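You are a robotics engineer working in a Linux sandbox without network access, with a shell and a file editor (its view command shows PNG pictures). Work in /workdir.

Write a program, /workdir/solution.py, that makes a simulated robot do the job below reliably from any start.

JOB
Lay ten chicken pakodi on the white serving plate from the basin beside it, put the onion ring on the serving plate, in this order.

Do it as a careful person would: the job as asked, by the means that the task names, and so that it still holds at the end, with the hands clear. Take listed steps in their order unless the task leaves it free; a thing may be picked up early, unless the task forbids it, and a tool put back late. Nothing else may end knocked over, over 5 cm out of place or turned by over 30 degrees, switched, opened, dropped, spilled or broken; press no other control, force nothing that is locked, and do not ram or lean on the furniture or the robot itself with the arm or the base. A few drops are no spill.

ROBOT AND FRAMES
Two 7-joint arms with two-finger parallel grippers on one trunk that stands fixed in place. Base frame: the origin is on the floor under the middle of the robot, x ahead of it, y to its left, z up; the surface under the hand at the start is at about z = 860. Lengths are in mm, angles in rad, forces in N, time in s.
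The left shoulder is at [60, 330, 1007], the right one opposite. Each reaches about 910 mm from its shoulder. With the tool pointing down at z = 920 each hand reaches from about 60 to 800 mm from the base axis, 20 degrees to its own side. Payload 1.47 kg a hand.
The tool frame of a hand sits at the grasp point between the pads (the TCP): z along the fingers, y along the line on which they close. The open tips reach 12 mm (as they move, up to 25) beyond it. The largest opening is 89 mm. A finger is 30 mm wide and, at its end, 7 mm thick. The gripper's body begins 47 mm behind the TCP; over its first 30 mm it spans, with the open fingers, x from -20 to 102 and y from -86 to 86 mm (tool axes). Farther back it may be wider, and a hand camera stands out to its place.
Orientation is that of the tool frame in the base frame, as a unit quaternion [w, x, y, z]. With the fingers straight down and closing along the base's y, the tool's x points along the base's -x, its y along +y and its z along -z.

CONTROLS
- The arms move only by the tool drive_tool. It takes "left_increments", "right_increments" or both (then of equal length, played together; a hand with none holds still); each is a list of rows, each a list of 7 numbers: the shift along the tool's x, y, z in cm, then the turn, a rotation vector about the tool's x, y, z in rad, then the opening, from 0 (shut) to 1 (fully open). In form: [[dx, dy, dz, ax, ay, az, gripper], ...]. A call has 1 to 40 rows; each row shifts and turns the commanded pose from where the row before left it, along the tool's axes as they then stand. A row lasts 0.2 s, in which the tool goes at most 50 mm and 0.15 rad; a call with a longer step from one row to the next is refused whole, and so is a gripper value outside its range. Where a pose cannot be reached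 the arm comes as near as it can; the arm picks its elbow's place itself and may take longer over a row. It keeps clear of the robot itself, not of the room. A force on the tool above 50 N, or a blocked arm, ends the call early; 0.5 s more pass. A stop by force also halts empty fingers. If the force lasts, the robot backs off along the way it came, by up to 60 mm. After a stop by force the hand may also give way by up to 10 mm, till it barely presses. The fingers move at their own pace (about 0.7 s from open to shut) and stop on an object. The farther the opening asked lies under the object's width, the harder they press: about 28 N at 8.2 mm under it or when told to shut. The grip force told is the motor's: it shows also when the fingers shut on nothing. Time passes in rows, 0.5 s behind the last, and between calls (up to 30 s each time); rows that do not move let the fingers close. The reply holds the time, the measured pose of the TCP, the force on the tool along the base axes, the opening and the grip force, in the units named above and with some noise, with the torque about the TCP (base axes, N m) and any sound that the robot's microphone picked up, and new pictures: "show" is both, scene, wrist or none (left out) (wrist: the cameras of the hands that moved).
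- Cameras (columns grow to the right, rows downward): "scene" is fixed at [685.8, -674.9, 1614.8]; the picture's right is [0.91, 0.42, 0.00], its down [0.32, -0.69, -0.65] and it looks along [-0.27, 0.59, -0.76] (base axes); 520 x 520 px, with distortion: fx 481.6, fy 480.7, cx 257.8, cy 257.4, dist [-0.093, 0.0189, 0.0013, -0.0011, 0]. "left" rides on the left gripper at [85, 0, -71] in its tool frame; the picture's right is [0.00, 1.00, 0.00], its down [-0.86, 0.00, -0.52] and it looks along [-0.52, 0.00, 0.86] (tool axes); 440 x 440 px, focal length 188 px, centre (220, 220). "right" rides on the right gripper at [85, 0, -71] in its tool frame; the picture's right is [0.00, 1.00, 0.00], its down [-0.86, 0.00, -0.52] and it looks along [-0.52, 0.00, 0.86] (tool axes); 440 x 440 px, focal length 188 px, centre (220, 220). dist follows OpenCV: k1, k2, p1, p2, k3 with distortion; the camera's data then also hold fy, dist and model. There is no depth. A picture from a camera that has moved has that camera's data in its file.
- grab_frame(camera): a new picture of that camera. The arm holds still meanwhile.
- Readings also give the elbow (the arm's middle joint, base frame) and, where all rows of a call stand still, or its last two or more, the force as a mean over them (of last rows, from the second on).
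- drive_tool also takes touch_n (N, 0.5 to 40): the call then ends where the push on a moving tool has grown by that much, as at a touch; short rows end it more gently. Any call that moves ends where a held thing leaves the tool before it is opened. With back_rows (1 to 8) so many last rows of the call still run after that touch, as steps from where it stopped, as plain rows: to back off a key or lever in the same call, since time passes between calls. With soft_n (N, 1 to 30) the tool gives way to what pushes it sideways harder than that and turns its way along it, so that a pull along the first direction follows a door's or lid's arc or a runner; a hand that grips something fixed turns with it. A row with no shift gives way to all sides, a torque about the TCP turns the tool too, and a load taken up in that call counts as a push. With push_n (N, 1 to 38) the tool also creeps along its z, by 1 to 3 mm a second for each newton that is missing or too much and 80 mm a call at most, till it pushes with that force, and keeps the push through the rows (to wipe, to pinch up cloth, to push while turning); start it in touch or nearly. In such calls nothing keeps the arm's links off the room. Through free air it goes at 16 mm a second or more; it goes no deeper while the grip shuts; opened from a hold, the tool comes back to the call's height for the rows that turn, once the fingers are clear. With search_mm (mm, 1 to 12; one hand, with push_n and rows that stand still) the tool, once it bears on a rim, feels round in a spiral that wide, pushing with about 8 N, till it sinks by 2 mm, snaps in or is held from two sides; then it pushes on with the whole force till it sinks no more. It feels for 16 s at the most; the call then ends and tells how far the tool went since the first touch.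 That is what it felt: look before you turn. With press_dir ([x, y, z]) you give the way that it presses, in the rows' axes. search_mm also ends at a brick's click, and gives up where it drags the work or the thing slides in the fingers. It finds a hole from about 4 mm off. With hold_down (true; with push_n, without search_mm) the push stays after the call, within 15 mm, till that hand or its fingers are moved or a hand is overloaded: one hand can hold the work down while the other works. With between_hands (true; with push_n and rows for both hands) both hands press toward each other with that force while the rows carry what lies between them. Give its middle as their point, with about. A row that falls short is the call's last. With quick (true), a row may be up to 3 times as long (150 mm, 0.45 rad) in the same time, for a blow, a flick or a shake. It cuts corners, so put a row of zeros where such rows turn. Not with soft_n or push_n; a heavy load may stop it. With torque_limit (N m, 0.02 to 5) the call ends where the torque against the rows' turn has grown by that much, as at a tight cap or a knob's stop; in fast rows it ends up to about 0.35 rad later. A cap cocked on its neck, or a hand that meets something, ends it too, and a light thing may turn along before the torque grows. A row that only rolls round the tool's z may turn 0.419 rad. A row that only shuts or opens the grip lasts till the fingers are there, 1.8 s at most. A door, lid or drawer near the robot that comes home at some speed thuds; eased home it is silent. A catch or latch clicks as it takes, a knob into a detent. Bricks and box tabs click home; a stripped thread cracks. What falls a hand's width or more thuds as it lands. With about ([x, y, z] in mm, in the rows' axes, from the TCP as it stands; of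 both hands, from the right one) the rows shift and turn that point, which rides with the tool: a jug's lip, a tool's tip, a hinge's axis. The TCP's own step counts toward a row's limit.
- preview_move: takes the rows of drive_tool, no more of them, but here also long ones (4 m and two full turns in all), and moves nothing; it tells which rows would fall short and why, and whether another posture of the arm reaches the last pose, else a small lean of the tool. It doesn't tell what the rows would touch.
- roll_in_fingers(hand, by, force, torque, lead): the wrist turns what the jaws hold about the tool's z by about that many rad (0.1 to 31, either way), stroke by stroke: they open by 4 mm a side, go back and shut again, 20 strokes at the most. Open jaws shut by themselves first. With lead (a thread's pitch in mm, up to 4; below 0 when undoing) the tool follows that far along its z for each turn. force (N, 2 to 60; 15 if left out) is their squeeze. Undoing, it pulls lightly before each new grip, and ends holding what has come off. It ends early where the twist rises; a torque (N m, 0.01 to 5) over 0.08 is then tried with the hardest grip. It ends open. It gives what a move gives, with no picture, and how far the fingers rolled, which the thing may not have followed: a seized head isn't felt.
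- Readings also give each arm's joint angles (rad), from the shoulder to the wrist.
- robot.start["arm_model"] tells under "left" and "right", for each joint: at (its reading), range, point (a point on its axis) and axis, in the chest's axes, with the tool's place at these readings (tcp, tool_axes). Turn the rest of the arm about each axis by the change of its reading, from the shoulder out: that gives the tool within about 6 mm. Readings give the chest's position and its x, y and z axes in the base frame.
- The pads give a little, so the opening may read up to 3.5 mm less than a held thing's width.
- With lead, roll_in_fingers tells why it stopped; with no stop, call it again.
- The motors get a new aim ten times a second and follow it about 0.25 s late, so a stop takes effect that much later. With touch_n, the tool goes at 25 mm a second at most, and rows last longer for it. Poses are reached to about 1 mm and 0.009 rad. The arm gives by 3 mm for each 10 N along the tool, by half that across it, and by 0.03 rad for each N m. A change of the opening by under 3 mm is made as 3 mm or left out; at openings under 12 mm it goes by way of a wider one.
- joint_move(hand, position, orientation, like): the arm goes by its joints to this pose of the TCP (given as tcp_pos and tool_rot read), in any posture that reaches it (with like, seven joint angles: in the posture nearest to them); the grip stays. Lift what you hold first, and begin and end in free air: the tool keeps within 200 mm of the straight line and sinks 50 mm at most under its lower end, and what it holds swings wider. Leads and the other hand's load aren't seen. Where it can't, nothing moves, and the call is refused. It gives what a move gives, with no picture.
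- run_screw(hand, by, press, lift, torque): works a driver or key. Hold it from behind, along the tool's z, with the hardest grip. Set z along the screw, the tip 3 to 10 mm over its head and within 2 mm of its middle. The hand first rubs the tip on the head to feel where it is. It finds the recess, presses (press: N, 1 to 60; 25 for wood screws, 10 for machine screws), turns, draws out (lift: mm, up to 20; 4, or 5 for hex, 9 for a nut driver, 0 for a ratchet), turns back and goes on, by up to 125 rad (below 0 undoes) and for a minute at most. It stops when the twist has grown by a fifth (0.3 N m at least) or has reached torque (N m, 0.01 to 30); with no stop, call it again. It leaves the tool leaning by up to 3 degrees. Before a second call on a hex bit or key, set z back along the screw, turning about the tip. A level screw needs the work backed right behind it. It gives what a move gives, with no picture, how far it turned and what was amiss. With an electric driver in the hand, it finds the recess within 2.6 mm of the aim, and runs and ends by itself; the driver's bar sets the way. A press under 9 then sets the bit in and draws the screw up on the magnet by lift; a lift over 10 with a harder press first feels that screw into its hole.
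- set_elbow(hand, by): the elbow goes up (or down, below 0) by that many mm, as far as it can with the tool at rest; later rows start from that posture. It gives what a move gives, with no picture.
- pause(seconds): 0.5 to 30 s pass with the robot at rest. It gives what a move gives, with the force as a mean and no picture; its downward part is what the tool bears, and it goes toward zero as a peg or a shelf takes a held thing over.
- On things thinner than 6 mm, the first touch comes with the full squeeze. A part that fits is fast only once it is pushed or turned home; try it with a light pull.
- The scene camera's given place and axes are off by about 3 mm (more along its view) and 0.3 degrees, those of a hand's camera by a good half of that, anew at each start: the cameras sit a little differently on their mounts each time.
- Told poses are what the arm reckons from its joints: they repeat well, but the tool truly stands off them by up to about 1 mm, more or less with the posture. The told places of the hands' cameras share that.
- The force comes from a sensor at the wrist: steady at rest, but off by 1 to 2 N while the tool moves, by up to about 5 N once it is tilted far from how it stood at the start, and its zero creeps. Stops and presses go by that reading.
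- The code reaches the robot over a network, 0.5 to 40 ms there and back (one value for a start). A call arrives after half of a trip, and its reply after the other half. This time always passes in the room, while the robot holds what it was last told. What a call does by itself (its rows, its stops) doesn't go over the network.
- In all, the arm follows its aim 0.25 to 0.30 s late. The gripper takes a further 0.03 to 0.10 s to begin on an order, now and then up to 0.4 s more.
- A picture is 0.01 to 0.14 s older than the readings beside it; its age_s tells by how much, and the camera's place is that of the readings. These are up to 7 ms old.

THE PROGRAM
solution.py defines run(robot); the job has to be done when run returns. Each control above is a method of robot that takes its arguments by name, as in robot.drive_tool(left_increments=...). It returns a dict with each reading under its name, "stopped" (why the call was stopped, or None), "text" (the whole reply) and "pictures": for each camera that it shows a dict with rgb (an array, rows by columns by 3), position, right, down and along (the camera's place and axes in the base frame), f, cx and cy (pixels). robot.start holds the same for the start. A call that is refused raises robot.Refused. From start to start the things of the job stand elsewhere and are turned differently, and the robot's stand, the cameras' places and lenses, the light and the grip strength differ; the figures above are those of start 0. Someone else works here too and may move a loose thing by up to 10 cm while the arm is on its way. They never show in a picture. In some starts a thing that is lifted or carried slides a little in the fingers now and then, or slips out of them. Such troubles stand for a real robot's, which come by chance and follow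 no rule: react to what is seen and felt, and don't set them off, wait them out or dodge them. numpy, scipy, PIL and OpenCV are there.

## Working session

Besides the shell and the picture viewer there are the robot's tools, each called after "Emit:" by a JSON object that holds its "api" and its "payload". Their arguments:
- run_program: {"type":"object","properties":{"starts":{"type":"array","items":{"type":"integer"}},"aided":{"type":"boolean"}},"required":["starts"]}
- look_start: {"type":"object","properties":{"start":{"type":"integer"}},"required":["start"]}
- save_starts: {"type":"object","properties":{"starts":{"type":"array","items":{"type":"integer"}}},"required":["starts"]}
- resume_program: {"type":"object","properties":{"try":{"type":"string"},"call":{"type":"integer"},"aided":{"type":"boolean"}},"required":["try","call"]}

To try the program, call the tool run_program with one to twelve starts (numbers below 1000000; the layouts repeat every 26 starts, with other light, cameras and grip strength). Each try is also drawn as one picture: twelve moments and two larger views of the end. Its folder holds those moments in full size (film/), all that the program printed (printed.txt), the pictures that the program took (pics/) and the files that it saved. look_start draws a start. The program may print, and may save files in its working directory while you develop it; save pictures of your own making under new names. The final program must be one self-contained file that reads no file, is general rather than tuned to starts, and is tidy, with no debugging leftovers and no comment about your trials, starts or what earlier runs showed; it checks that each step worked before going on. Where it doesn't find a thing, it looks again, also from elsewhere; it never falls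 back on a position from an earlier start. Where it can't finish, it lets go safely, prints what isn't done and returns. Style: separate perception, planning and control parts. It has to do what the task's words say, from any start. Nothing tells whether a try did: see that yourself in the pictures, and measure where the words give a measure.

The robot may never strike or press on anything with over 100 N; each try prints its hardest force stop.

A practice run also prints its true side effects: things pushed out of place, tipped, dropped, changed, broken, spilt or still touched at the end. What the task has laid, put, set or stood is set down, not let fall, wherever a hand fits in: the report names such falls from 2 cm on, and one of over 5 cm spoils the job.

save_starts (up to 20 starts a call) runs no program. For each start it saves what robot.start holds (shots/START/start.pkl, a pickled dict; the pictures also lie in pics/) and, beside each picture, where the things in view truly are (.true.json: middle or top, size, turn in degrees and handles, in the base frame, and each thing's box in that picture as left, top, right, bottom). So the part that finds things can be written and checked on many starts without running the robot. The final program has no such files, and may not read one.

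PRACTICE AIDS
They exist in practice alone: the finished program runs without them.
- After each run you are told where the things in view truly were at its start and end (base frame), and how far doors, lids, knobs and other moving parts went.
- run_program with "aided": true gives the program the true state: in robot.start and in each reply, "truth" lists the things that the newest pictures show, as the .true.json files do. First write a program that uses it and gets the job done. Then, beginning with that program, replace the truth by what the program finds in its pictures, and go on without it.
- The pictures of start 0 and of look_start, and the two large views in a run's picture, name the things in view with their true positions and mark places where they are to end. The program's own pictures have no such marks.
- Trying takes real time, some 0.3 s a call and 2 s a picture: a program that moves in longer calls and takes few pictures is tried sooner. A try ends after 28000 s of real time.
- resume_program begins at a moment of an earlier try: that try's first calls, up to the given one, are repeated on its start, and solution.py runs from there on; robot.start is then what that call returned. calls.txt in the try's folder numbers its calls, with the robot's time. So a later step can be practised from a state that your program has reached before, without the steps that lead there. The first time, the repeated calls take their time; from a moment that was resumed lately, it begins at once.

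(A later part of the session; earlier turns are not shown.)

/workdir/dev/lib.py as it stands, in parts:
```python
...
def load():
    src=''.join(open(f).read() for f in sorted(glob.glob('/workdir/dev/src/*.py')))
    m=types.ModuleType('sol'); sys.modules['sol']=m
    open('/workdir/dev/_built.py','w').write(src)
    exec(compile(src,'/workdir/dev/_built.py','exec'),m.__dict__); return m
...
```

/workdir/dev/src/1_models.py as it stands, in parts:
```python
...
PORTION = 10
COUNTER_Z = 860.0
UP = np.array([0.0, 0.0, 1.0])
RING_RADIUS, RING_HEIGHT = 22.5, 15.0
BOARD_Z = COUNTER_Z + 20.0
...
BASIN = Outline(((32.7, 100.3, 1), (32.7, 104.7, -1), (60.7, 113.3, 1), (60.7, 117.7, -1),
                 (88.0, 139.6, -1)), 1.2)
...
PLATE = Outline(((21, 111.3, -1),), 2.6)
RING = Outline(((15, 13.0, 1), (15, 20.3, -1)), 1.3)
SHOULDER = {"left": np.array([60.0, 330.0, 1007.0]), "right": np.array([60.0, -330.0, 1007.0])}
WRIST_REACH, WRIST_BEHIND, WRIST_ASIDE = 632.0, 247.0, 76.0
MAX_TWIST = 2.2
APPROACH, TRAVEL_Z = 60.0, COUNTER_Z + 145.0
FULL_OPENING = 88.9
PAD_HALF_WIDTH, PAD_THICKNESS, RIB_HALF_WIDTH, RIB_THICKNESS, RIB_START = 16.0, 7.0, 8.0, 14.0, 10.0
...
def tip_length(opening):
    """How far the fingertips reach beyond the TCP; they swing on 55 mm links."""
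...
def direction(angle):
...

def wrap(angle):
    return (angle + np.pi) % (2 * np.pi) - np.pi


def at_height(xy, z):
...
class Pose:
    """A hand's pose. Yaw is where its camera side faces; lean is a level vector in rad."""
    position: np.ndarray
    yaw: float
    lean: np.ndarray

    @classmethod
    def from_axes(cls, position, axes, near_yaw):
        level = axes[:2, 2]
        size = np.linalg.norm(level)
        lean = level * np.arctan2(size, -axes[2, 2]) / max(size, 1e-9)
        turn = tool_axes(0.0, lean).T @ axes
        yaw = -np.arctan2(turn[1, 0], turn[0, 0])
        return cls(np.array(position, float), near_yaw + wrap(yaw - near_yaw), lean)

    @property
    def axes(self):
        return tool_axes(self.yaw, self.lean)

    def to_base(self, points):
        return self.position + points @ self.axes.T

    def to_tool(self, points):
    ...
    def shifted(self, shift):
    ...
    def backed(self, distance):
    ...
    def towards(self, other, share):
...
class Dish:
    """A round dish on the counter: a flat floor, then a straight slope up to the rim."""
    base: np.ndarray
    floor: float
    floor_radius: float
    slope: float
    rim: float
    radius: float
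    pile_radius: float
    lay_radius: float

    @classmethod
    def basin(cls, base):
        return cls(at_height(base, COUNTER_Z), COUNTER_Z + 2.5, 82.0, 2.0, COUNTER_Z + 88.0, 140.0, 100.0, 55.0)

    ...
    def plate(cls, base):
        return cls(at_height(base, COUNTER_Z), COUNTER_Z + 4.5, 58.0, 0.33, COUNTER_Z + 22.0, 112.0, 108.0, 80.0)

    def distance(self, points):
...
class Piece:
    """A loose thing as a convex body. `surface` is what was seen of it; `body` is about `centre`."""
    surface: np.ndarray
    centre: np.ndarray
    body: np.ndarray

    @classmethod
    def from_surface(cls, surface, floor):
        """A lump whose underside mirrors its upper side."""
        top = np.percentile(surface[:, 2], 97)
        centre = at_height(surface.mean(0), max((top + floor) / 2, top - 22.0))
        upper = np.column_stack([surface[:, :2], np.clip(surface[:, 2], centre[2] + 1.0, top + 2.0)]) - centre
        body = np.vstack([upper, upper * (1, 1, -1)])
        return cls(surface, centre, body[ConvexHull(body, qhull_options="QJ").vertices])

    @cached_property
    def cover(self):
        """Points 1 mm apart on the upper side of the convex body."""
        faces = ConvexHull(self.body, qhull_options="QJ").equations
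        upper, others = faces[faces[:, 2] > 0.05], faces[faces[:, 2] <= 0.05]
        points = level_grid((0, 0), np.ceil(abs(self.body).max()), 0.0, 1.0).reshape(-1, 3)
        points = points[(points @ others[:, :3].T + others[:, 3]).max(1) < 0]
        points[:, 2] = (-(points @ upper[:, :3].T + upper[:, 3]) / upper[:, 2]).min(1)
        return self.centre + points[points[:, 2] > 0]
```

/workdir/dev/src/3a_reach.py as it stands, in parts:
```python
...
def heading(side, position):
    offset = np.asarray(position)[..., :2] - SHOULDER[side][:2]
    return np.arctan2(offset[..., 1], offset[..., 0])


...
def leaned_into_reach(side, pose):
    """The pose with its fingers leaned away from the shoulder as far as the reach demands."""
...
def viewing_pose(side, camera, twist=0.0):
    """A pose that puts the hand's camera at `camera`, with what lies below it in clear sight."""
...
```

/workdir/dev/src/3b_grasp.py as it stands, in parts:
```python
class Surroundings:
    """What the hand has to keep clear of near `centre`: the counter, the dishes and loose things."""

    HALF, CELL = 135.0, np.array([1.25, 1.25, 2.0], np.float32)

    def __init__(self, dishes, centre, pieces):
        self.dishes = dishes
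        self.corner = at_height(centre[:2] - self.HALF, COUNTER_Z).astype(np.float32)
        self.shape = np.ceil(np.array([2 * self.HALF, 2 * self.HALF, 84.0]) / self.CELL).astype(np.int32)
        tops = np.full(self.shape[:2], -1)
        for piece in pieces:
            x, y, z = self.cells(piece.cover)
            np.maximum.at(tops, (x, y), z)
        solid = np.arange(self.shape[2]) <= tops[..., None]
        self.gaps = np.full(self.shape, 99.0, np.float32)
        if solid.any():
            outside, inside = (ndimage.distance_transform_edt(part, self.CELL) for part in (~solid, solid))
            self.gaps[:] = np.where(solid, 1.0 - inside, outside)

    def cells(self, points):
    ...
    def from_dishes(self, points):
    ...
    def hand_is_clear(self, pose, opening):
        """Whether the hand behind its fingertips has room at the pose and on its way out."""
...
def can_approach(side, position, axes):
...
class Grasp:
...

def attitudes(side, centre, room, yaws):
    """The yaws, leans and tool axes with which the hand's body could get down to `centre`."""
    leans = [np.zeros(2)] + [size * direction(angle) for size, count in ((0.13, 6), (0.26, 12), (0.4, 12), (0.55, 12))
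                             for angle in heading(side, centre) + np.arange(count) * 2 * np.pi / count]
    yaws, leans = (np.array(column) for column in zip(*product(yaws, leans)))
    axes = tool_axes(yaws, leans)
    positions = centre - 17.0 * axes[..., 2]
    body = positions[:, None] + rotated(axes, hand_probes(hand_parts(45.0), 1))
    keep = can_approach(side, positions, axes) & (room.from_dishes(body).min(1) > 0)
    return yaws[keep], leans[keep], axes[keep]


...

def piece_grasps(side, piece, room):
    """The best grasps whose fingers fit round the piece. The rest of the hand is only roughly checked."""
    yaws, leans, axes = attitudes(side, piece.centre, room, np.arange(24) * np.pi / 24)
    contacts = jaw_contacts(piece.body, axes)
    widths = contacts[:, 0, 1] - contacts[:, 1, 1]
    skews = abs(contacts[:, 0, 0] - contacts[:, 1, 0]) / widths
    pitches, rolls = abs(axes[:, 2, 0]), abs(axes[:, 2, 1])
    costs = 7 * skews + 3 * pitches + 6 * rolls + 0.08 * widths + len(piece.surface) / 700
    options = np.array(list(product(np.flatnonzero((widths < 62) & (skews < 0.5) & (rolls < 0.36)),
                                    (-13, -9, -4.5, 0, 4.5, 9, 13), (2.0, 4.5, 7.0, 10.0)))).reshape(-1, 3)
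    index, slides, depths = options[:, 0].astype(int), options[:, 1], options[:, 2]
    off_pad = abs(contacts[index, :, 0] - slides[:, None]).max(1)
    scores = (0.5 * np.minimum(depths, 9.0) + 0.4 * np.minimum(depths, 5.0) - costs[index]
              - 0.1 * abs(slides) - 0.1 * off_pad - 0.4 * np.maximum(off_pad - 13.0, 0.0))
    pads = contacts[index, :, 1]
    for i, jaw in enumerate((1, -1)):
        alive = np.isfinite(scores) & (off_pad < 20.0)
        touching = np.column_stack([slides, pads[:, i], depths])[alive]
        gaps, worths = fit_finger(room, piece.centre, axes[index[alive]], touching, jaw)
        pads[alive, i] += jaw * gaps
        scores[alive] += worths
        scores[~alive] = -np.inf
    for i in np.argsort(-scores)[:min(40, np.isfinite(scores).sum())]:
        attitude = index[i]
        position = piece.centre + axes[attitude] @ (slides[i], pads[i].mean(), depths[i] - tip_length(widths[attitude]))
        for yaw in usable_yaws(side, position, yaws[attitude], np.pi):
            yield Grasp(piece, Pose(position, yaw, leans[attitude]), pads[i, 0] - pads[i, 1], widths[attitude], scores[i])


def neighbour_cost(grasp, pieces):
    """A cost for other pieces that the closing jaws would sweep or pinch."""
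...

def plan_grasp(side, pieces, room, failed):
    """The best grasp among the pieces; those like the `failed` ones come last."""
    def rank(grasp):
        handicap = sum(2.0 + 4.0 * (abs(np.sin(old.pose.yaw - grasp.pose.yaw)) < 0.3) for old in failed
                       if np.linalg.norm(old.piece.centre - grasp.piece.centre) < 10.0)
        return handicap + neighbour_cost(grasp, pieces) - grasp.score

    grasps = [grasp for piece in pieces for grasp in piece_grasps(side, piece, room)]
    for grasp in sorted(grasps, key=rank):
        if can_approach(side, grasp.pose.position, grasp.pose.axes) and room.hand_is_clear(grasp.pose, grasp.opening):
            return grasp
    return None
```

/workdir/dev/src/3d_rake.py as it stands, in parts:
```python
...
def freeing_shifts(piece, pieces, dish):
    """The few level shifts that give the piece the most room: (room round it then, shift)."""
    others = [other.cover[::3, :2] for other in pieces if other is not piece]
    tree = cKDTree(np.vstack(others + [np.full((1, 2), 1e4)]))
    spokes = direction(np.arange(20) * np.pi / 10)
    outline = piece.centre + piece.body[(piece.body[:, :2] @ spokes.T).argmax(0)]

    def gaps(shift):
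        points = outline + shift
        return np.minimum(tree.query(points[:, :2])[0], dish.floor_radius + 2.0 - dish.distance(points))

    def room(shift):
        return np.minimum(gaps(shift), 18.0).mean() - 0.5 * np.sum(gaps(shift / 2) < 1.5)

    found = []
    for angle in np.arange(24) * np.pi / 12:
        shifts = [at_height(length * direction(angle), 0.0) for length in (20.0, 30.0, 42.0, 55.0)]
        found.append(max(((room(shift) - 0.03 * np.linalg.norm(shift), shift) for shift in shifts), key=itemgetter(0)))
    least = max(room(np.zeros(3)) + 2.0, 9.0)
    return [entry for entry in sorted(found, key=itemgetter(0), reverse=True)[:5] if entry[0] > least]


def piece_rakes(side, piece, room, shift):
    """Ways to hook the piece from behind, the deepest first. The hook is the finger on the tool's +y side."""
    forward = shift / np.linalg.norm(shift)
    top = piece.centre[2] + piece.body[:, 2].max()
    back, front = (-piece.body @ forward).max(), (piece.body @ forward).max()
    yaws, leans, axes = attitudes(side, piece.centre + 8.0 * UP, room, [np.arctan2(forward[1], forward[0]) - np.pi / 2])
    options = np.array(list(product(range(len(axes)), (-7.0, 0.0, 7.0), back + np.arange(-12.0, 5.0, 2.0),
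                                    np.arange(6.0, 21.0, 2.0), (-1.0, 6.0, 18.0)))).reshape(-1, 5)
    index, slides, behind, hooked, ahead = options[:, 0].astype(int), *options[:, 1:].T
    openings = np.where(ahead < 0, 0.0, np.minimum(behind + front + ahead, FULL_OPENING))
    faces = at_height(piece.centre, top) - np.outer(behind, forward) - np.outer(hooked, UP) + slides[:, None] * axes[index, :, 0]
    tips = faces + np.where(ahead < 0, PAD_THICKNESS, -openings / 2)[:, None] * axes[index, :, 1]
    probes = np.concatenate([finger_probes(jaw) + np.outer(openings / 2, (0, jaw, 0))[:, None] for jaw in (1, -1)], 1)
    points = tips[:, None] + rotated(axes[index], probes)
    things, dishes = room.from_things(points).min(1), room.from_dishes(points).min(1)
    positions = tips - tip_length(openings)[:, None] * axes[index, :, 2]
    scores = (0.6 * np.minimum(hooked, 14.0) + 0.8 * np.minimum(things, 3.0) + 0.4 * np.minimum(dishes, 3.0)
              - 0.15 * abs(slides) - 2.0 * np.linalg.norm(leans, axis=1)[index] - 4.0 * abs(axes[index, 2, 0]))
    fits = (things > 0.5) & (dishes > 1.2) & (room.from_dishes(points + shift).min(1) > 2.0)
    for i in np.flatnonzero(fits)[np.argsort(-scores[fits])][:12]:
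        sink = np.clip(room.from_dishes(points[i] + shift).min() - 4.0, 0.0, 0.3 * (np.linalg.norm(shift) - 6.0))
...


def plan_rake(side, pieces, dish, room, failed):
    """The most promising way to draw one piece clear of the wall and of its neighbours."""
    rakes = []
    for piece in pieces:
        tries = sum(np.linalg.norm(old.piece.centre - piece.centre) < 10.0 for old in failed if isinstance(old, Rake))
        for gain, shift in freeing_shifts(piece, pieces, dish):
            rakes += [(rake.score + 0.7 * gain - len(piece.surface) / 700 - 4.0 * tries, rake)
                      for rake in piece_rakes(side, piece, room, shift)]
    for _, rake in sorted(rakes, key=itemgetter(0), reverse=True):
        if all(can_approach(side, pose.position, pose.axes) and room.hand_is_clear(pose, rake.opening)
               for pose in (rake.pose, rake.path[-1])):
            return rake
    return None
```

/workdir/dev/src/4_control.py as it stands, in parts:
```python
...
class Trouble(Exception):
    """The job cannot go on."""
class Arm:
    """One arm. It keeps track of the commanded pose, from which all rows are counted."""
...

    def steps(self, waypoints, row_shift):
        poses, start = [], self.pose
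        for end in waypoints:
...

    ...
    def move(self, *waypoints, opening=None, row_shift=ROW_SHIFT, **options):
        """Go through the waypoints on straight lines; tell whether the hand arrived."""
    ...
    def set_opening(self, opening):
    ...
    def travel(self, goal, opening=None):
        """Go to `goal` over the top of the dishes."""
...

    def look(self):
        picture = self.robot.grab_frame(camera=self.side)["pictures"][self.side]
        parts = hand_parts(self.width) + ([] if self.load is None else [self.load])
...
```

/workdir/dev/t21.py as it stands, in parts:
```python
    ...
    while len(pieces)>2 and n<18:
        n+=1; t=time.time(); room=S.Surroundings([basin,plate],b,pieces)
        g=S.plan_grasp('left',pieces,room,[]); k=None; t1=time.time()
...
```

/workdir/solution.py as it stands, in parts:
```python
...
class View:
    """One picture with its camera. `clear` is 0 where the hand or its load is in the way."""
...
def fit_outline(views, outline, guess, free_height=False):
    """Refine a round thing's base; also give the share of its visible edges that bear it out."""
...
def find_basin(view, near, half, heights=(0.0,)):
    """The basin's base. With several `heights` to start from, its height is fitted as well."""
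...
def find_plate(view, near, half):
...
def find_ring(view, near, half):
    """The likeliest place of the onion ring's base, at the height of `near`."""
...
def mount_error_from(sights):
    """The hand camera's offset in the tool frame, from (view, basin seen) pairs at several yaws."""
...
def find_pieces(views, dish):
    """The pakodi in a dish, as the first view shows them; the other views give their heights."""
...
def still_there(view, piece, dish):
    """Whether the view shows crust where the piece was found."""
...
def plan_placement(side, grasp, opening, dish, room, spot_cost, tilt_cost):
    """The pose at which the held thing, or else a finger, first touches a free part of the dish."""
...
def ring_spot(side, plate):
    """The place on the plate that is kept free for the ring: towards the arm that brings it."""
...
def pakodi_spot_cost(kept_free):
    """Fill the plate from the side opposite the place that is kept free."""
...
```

View /workdir/dev/a.png

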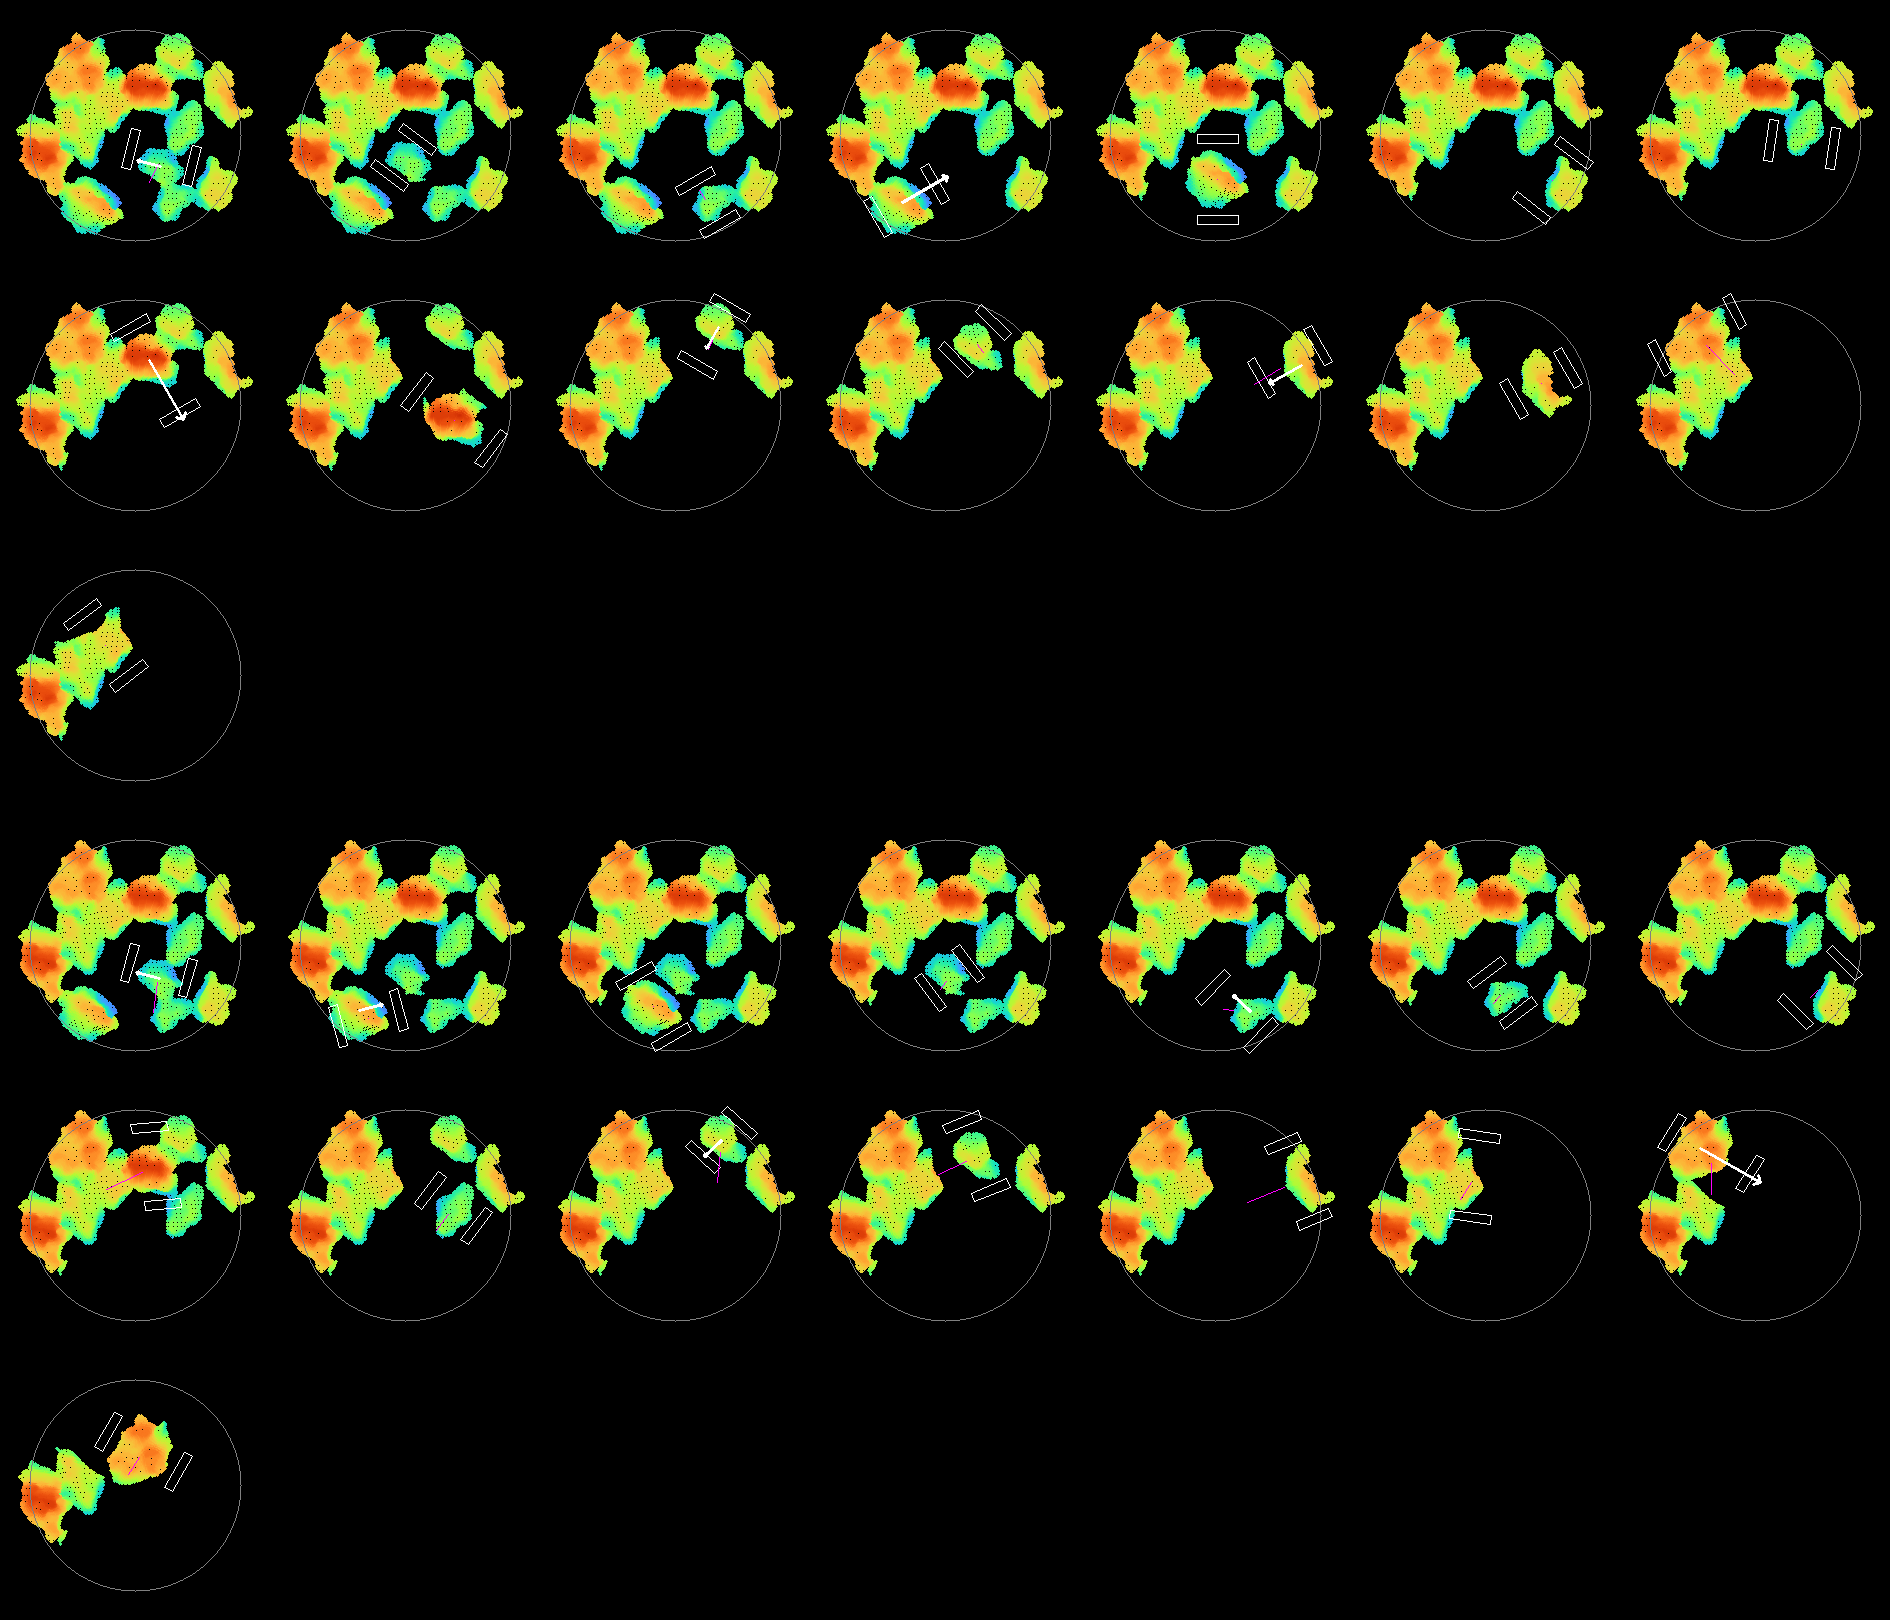

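```bash
cd /workdir && python - <<'EOF'
import re
def sub(p,pairs):
    p='/workdir/dev/src/'+p; s=open(p).read()
    for a,b in pairs:
        assert a in s,(p,a); s=s.replace(a,b)
    open(p,'w').write(s)
sub('3d_rake.py',[
('''    """The few level shifts that give the piece the most room: (room round it then, shift)."""''','''    """Level shifts that give the piece more room or take it off the wall: (room round it then, shift)."""'''),
('''    least = max(room(np.zeros(3)) + 2.0, 9.0)
    return [entry for entry in sorted(found, key=itemgetter(0), reverse=True)[:5] if entry[0] > least]
''','''    least, offset = max(room(np.zeros(3)) + 2.0, 9.0), dish.distance(piece.centre)
    inward = [at_height(35.0 * direction(heading_of(dish.base - piece.centre) + turn), 0.0) for turn in (-0.3, 0.0, 0.3)]
    return [entry for entry in found if entry[0] > least] + [(6.0, shift) for shift in inward if offset > 45.0]
'''),
("[np.arctan2(forward[1], forward[0]) - np.pi / 2]","[heading_of(forward) - np.pi / 2]"),
("np.arange(6.0, 21.0, 2.0)","np.arange(4.0, 19.0, 2.0)"),
('''    rakes = []
    for piece in pieces:
        tries = sum(np.linalg.norm(old.piece.centre - piece.centre) < 10.0 for old in failed if isinstance(old, Rake))
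        for gain, shift in freeing_shifts(piece, pieces, dish):
            rakes += [(rake.score + 0.7 * gain - len(piece.surface) / 700 - 4.0 * tries, rake)
                      for rake in piece_rakes(side, piece, room, shift)]
    for _, rake in sorted(rakes, key=itemgetter(0), reverse=True):
        if all(can_approach(side, pose.position, pose.axes) and room.hand_is_clear(pose, rake.opening)
               for pose in (rake.pose, rake.path[-1])):
            return rake
    return None
''','''    def feasible(rake):
        return all(can_approach(side, pose.position, pose.axes) and room.hand_is_clear(pose, rake.opening)
                   for pose in (rake.pose, rake.path[-1]))

    aims = [(0.7 * gain - len(piece.surface) / 700 - 4.0 * len(tries_at(piece, failed, Rake)), piece, shift)
            for piece in pieces for gain, shift in freeing_shifts(piece, pieces, dish)]
    rakes = []
    for worth, piece, shift in sorted(aims, key=itemgetter(0), reverse=True):
        rake = next(filter(feasible, piece_rakes(side, piece, room, shift)), None)
        if rake is not None:
            rakes.append((worth + rake.score, rake))
        if len(rakes) == 16:
            break
    return max(rakes, key=itemgetter(0))[1] if rakes else None
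''')])
sub('1_models.py',[("def wrap(angle):",'''def heading_of(vector):
    return np.arctan2(vector[..., 1], vector[..., 0])


def wrap(angle):'''),
('''    base: np.ndarray
    floor: float''','''    outline: Outline
    base: np.ndarray
    floor: float'''),
("cls(at_height(base, COUNTER_Z), COUNTER_Z + 2.5","cls(BASIN, at_height(base, COUNTER_Z), COUNTER_Z + 2.5"),
("cls(at_height(base, COUNTER_Z), COUNTER_Z + 4.5","cls(PLATE, at_height(base, COUNTER_Z), COUNTER_Z + 4.5"),
("112.0, 108.0, 80.0)\n",'''112.0, 108.0, 72.0)

    @classmethod
    def level(cls, base):
        """A patch of a level top, such as the chopping board's."""
        return cls(None, base, base[2], 90.0, 0.0, base[2], 90.0, 90.0, 0.0)
'''),
('''    @cached_property
    def cover''','''    @classmethod
    def ring(cls, base):
        spokes = direction(np.arange(48) * np.pi / 24)
        body = np.array([(*RING_RADIUS * spoke, z) for spoke in spokes for z in (-RING_HEIGHT / 2, RING_HEIGHT / 2)])
        centre = base + RING_HEIGHT / 2 * UP
        return cls(centre + body[1::2], centre, body)

    @cached_property
    def cover''')])
sub('3a_reach.py',[('''    offset = np.asarray(position)[..., :2] - SHOULDER[side][:2]
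    return np.arctan2(offset[..., 1], offset[..., 0])
''','''    return heading_of(position[..., :2] - SHOULDER[side][:2])


def span(side, position):
    return np.linalg.norm(position[:2] - SHOULDER[side][:2])
''')])
sub('3b_grasp.py',[
("def __init__(self, dishes, centre, pieces):","def __init__(self, dishes, centre, covers):"),
("""        for piece in pieces:
            x, y, z = self.cells(piece.cover)""","""        for cover in covers:
            x, y, z = self.cells(cover)"""),
("def attitudes(side, centre, room, yaws):","def attitudes(side, centre, room, yaws, spare=0.0):"),
('''could get down to `centre`."""
    leans = [np.zeros(2)] + [size * direction(angle) for size, count in ((0.13, 6), (0.26, 12), (0.4, 12), (0.55, 12))
                             for angle in heading(side, centre) + np.arange(count) * 2 * np.pi / count]
''','''could get down to `centre`,
    and `spare` mm farther out as well."""
    away = heading(side, centre)
    leans = [size * direction(away + i * 2 * np.pi / count) for size, count in LEANS for i in range(count)]
'''),
("keep = can_approach(side, positions, axes) & (room.from_dishes(body).min(1) > 0)","keep = can_approach(side, positions + at_height(spare * direction(away), 0), axes) & (room.from_dishes(body).min(1) > 0)"),
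("def piece_grasps(side, piece, room):","def piece_grasps(side, piece, room, spare):"),
("np.arange(24) * np.pi / 24)\n","np.arange(24) * np.pi / 24, spare)\n"),
("- 0.1 * abs(slides) - 0.1 * off_pad","- 0.016 * slides ** 2 - 0.1 * off_pad"),
("def plan_grasp(side, pieces, room, failed):",'''def tries_at(piece, failed, kind):
    return [old for old in failed if isinstance(old, kind) and np.linalg.norm(old.piece.centre - piece.centre) < 10.0]


def plan_grasp(side, pieces, room, failed, spare=0.0):'''),
('''    def rank(grasp):
        handicap = sum(2.0 + 4.0 * (abs(np.sin(old.pose.yaw - grasp.pose.yaw)) < 0.3) for old in failed
                       if np.linalg.norm(old.piece.centre - grasp.piece.centre) < 10.0)
        return handicap + neighbour_cost(grasp, pieces) - grasp.score

    grasps = [grasp for piece in pieces for grasp in piece_grasps(side, piece, room)]
    for grasp in sorted(grasps, key=rank):
''','''    def rated(grasp):
        handicap = sum(2.0 + 4.0 * (abs(np.sin(old.pose.yaw - grasp.pose.yaw)) < 0.3)
                       for old in tries_at(grasp.piece, failed, Grasp))
        return replace(grasp, score=grasp.score - handicap - neighbour_cost(grasp, pieces))

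    grasps = [rated(grasp) for piece in pieces for grasp in piece_grasps(side, piece, room, spare)]
    for grasp in sorted(grasps, key=lambda grasp: -grasp.score):
'''),
("class Surroundings:","LEANS = ((0.0, 1), (0.13, 6), (0.26, 12), (0.4, 12), (0.53, 12), (0.66, 12))\n\n\nclass Surroundings:"),
])
sub('4_control.py',[('''    def look(self):''','''    def raise_elbow(self):
        """The elbow sinks little by little over many moves; bring it back up."""
        lack = ELBOW_Z - self.reading[self.side + "_elbow"][2]
        if lack > 30.0:
            self.reading = self.robot.set_elbow(hand=self.side, by=float(lack))

    def look(self):''')])
sub('1_models.py',[("MAX_TWIST = 2.2","MAX_TWIST, ELBOW_Z = 2.2, 1260.0")])
EOF
cat > dev/src/4b_skills.py <<'EOF'
def enter(arm, pose):
    """Slide the fingers in from the pose's approach, giving up at a touch; tell whether they are in."""
    if arm.move(pose.backed(32.0), touch_n=3.0):
        arm.move(pose, row_shift=2.5, touch_n=3.5)
    return pose.to_tool(arm.pose.position)[2] > -3.5


def withdraw(arm, pose):
    """Back out along the fingers to the approach of `pose`."""
    depth = pose.to_tool(arm.pose.position)[2]
    return arm.move(leaned_into_reach(arm.side, arm.pose.backed(max(APPROACH + depth, 0.0))), row_shift=14.0)


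def take(arm, grasp):
    """Grip the piece and lift it; tell whether it is held. The hand is at the grasp's approach."""
    if enter(arm, grasp.pose):
        arm.set_opening(0.0)
        if 0.55 * grasp.width < arm.width < grasp.width + 7.0:
            arm.load = grasp.load
        else:
            arm.set_opening(grasp.opening)
    withdraw(arm, grasp.pose)
    return arm.still_holds()


def rake(arm, plan):
    """Draw a piece into the open. The hand is at the rake's approach."""
    if enter(arm, plan.pose):
        arm.move(*plan.path, row_shift=3.0, touch_n=6.0)
        arm.move(arm.pose.towards(plan.pose, 0.1))
    withdraw(arm, arm.pose if plan.pose.to_tool(arm.pose.position)[2] > -3.5 else plan.pose)


def set_down(arm, pose):
    """Lower the load till it touches, let go and back out; tell whether it was held up to the touch."""
    if arm.move(pose.shifted(14.0 * UP), row_shift=4.0, touch_n=1.5):
        arm.move(pose.shifted(-14.0 * UP), row_shift=1.0, touch_n=1.5)
    held = arm.still_holds()
    if held:
        arm.set_opening(arm.width + RELEASE)
        arm.load = None
    withdraw(arm, arm.pose)
    return held


EOF
python - <<'EOF'
p='/workdir/dev/src/4_control.py'; s=open(p).read()
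s=s.replace('''    def steps(self''','''    def still_holds(self):
        if self.width < 10.0 or "left the tool" in (self.reading["stopped"] or ""):
            self.load = None
        return self.load is not None

    def steps(self''')
open(p,'w').write(s)
EOF
sed -i 's/^FULL_OPENING = 88.9/FULL_OPENING, RELEASE = 88.9, 9.0/' dev/src/1_models.py
cat > dev/src/5_job.py <<'EOF'
# ----------------------------------------------------------------------------
# The job
# ----------------------------------------------------------------------------

PARKING = {"left": np.array([290.0, 380.0, 1150.0]), "right": np.array([290.0, -380.0, 1150.0])}
VIEW_Z = COUNTER_Z + 206.0
GOOD_GRASP = 7.0


class Job:
    def __init__(self, robot):
        self.robot = robot
        self.arms = {side: Arm(robot, side) for side in SHOULDER}
        self.basin = self.plate = self.ring = None
        self.on_plate = []
        self.failed = []

    def park(self, arm):
        arm.travel(Pose(PARKING[arm.side], 0.0, np.zeros(2)))

    def look_from(self, arm, camera, twist=0.0):
        pose, opening = viewing_pose(arm.side, camera, twist), FULL_OPENING if arm.load is None else None
        if arm.pose.position[2] < TRAVEL_Z - 35.0:
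            arm.travel(pose, opening=opening)
        else:
            arm.move(pose, opening=opening)
        return arm.look()

    def views_of(self, arm, centre, count):
        away = heading(arm.side, centre)
        for angle, offset in ((0.0, 0.0), (2.1, 40.0), (-2.1, 40.0), (0.0, 40.0))[:count]:
            yield self.look_from(arm, at_height(centre[:2] + offset * direction(away + angle), VIEW_Z))

    def locate(self):
        scene = View(self.robot.start["pictures"]["scene"])
        self.basin = Dish.basin(find_basin(scene, (560, 50), 520))
        self.plate = Dish.plate(find_plate(scene, self.basin.base, 460))
        self.ring = find_ring(scene, np.array([520, -100, BOARD_Z]), 560)

    def calibrate(self, arm):
        sights = []
        for twist in (-1.4, 1.4, 0.0):
            view = self.look_from(arm, at_height(self.basin.base, VIEW_Z + 40.0), twist)
            base = find_basin(view, self.basin.base, 130, (-4.0, 0.0, 4.0))
            self.basin = Dish.basin(base)
            sights.append((view, base))
        arm.mount_error = mount_error_from(sights)

    def survey(self, arm, dish, count):
        for _ in range(4):
            views = []
            for view in self.views_of(arm, dish.base, count):
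                base = (find_basin if dish.outline is BASIN else find_plate)(view, dish.base, 20 if views else 130)
                if base is None:
                    base = dish.base
                    print("dish not seen")
                moved = np.linalg.norm(base - dish.base) > (4.0 if views else 25.0)
                dish = replace(dish, base=base)
                if moved:
                    print("dish moved", base)
                    break
                views.append(view)
            else:
                dish = replace(dish, base=fit_outline(views, dish.outline, dish.base)[0])
                return dish, find_pieces(views, dish)
        raise Trouble("a dish does not stand still")

    def room(self, centre, pieces):
        return Surroundings([self.basin, self.plate], centre, [piece.cover for piece in pieces])

    def hover(self, arm, plan, dish):
        return arm.travel(plan.pose.backed(APPROACH), opening=plan.opening) and still_there(arm.look(), plan.piece, dish)

    def take_from_basin(self, arm):
        for attempt in range(12):
            self.basin, pieces = self.survey(arm, self.basin, 4)
            arm.raise_elbow()
            room = self.room(self.basin.base, pieces)
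            grasp = plan_grasp(arm.side, pieces, room, self.failed)
            plan = grasp
            if grasp is None or grasp.score < GOOD_GRASP - max(attempt - 1, 0):
                plan = plan_rake(arm.side, pieces, self.basin, room, self.failed) or grasp
            if plan is None:
                break
            if self.hover(arm, plan, self.basin):
                if plan is not grasp:
                    rake(arm, plan)
                elif take(arm, grasp):
                    return grasp
            self.failed.append(plan)
        raise Trouble("no pakodi can be taken from the basin")

    def lay_on_plate(self, arm, grasp, spot_cost, tilt_cost):
        for _ in range(4):
            room = self.room(self.plate.base, self.on_plate)
            pose = plan_placement(arm.side, grasp, arm.width + RELEASE, self.plate, room, spot_cost(), tilt_cost)
            if pose is None:
                raise Trouble("no room on the plate")
            arm.travel(pose.shifted(50.0 * UP))
            if not arm.still_holds():
                return False
            base = find_plate(arm.look(), self.plate.base, 20)
            if base is not None and np.linalg.norm(base - self.plate.base) < 5.0:
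                return set_down(arm, pose)
            print("plate check failed", base)
            self.plate, self.on_plate = self.survey(arm, self.plate, 3)
        raise Trouble("the plate does not stand still")

    def ring_side(self):
        return min(SHOULDER, key=lambda side: max(span(side, self.ring), span(side, ring_spot(side, self.plate))))

    def serve_pakodi(self):
        arm = self.arms["left"]
        self.park(self.arms["right"])
        self.calibrate(arm)
        self.plate, self.on_plate = self.survey(arm, self.plate, 3)
        for _ in range(2 * PORTION):
            if len(self.on_plate) >= PORTION:
                return
            grasp = self.take_from_basin(arm)
            self.lay_on_plate(arm, grasp, lambda: pakodi_spot_cost(ring_spot(self.ring_side(), self.plate)), 8.0)
            self.plate, self.on_plate = self.survey(arm, self.plate, 3)

    def serve_ring(self):
        arm = self.arms[self.ring_side()]
        if arm.side == "right":
            self.park(self.arms["left"])
            self.calibrate(arm)
        self.ring = find_ring(next(self.views_of(arm, self.ring, 1)), self.ring, 130)
        views = list(self.views_of(arm, self.ring, 3))
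        self.ring, support = fit_outline(views, RING, self.ring, True)
        print("ring", self.ring, support)
        ring = Piece.ring(self.ring)
        room = Surroundings([self.basin, self.plate, Dish.level(self.ring)], self.ring, [ring.cover])
        spare = max(span(arm.side, ring_spot(arm.side, self.plate)) - span(arm.side, self.ring) - 15.0, 0.0)
        grasp = plan_grasp(arm.side, [ring], room, self.failed, spare)
        arm.travel(grasp.pose.backed(APPROACH), opening=grasp.opening)
        print("ring at hover", find_ring(arm.look(), self.ring, 20))
        if take(arm, grasp):
            self.lay_on_plate(arm, grasp, lambda: lambda spots: 0.05 * self.plate.distance(spots), 25.0)
        self.plate, self.on_plate = self.survey(arm, self.plate, 3)
        self.park(arm)


def run(robot):
    job = Job(robot)
    job.locate()
    job.serve_pakodi()
    job.serve_ring()
EOF
cat > dev/rec.py <<'EOF'


# ---- development only: record everything ----
import pickle as _pk, time as _tm
_LOG=[]; _OUT=open('trace.txt','w')
def _say(*a):
    print('[%d]'%len(_LOG),*a,file=_OUT,flush=True)
class _Rec:
    def __init__(s, robot):
        s.r=robot; s.start=robot.start; s.Refused=robot.Refused; _LOG.append(('start',{},robot.start))
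    def __getattr__(s, name):
        f=getattr(s.r,name)
        def g(**kw):
            out=f(**kw); _LOG.append((name,kw,out))
            st=out.get('stopped')
            if st and 'as much as was asked' not in st: _say('    !!',st[:75],out.get('left_tcp_pos'))
            if name=='set_elbow': _say('    elbow',kw['hand'],round(kw['by']),out[kw['hand']+'_elbow'])
            return out
        return g
def _wrap(name,fmt):
    f=globals()[name]
    def g(*a,**k):
        r=f(*a,**k); _say(fmt(r,*a)); return r
    globals()[name]=g
def _pl(r): return 'none' if r is None else '%s score %.1f open %.0f lean %s'%(r.piece.centre.round(),r.score,r.opening,r.pose.lean.round(2))
_wrap('find_pieces',lambda r,v,d,*a:'%s %s n=%d area %d'%({BASIN:'basin',PLATE:'PLATE'}.get(d.outline,'other'),d.base[:2].round(1),len(r),sum(len(p.surface) for p in r)))
_wrap('plan_grasp',lambda r,*a:'  grasp '+_pl(r)+('' if r is None else ' w %.0f at %s'%(r.width,(r.pose.to_tool(r.piece.centre)-(0,0,tip_length(r.width))).round())))
_wrap('plan_rake',lambda r,*a:'  rake '+_pl(r)+('' if r is None else ' by %s'%(r.path[-1].position-r.pose.position).round()))
_wrap('enter',lambda r,arm,p:'    enter %s %.1f'%(r,p.to_tool(arm.pose.position)[2]))
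_wrap('take',lambda r,arm,g:'    take %s w %.1f'%(r,arm.width))
_wrap('set_down',lambda r,arm,p:'    set_down %s dz %.1f'%(r,(arm.pose.backed(-APPROACH).position-p.position)[2]))
_print=print
def print(*a,**k):
    if 'file' in k: return _print(*a,**k)
    _print(*a); _say('PRINT',*a)
_run=run
def run(robot):
    r=_Rec(robot); t=_tm.time()
    try: _run(r)
    finally:
        _pk.dump(_LOG,open('log.pkl','wb')); _print('real time %.0f'%(_tm.time()-t))
EOF
cat > dev/build.sh <<'EOF'
cd /workdir; cat dev/src/*.py $1 dev/rec.py > solution.py; python -c "import ast;ast.parse(open('solution.py').read())"
EOF
sh dev/build.sh; sed -i 's/room=S.Surroundings(\[basin,plate\],b,pieces)/room=S.Surroundings([basin,plate],b,[p.cover for p in pieces])/' dev/t21.py; python dev/t21.py 008_start1 | cut -c1-110
```

```text
12 RAKE (g 5.2) score 6.0 open 39 [ 0.4  -0.05] tips [876. 878.] top 885 t 1.3 2.4
12 RAKE (g 5.9) score 4.9 open 41 [ 0. -0.] tips [890. 890.] top 896 t 1.3 1.7
12 RAKE (g 5.7) score 10.5 open 0 [ 0. -0.] tips [884. 884.] top 896 t 1.3 1.4
12 score 7.3 w 38 open 47 lean 0.13 [ -5.   5. -10.]
11 score 7.4 w 25 open 30 lean 0.13 [ 4.  2. -4.]
10 RAKE (g 6.1) score 8.9 open 31 [-0.02 -0.13] tips [869. 867.] top 884 t 1.0 2.1
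10 score 9.5 w 23 open 33 lean 0.13 [ 5. -0. -4.]
9 RAKE (g 5.5) score 1.3 open 0 [ 0.25 -0.61] tips [887. 887.] top 885 t 0.9 2.2
9 score 11.2 w 28 open 38 lean 0.13 [ 0. -1. -7.]
8 RAKE (g 6.1) score 10.6 open 52 [ 0.11 -0.23] tips [884. 889.] top 903 t 0.8 2.3
8 score 10.5 w 42 open 52 lean 0.26 [  0.   3. -10.]
7 RAKE (g 5.5) score 6.1 open 33 [ 0.4  -0.03] tips [881. 871.] top 891 t 0.8 2.3
7 score 7.1 w 40 open 50 lean 0.40 [-0.  0. -4.]
6 RAKE (g 5.5) score 3.9 open 46 [ 0.15 -0.37] tips [892. 874.] top 896 t 0.7 2.4
6 score 8.5 w 29 open 41 lean 0.26 [-4. -2. -7.]
5 RAKE (g 5.5) score 1.3 open 48 [-0.12 -0.65] tips [881. 876.] top 892 t 0.7 1.8
5 score 8.9 w 41 open 49 lean 0.26 [-0.  1. -7.]
4 RAKE (g -1.5) score 3.2 open 47 [0.11 0.06] tips [897. 900.] top 903 t 0.5 1.3
```

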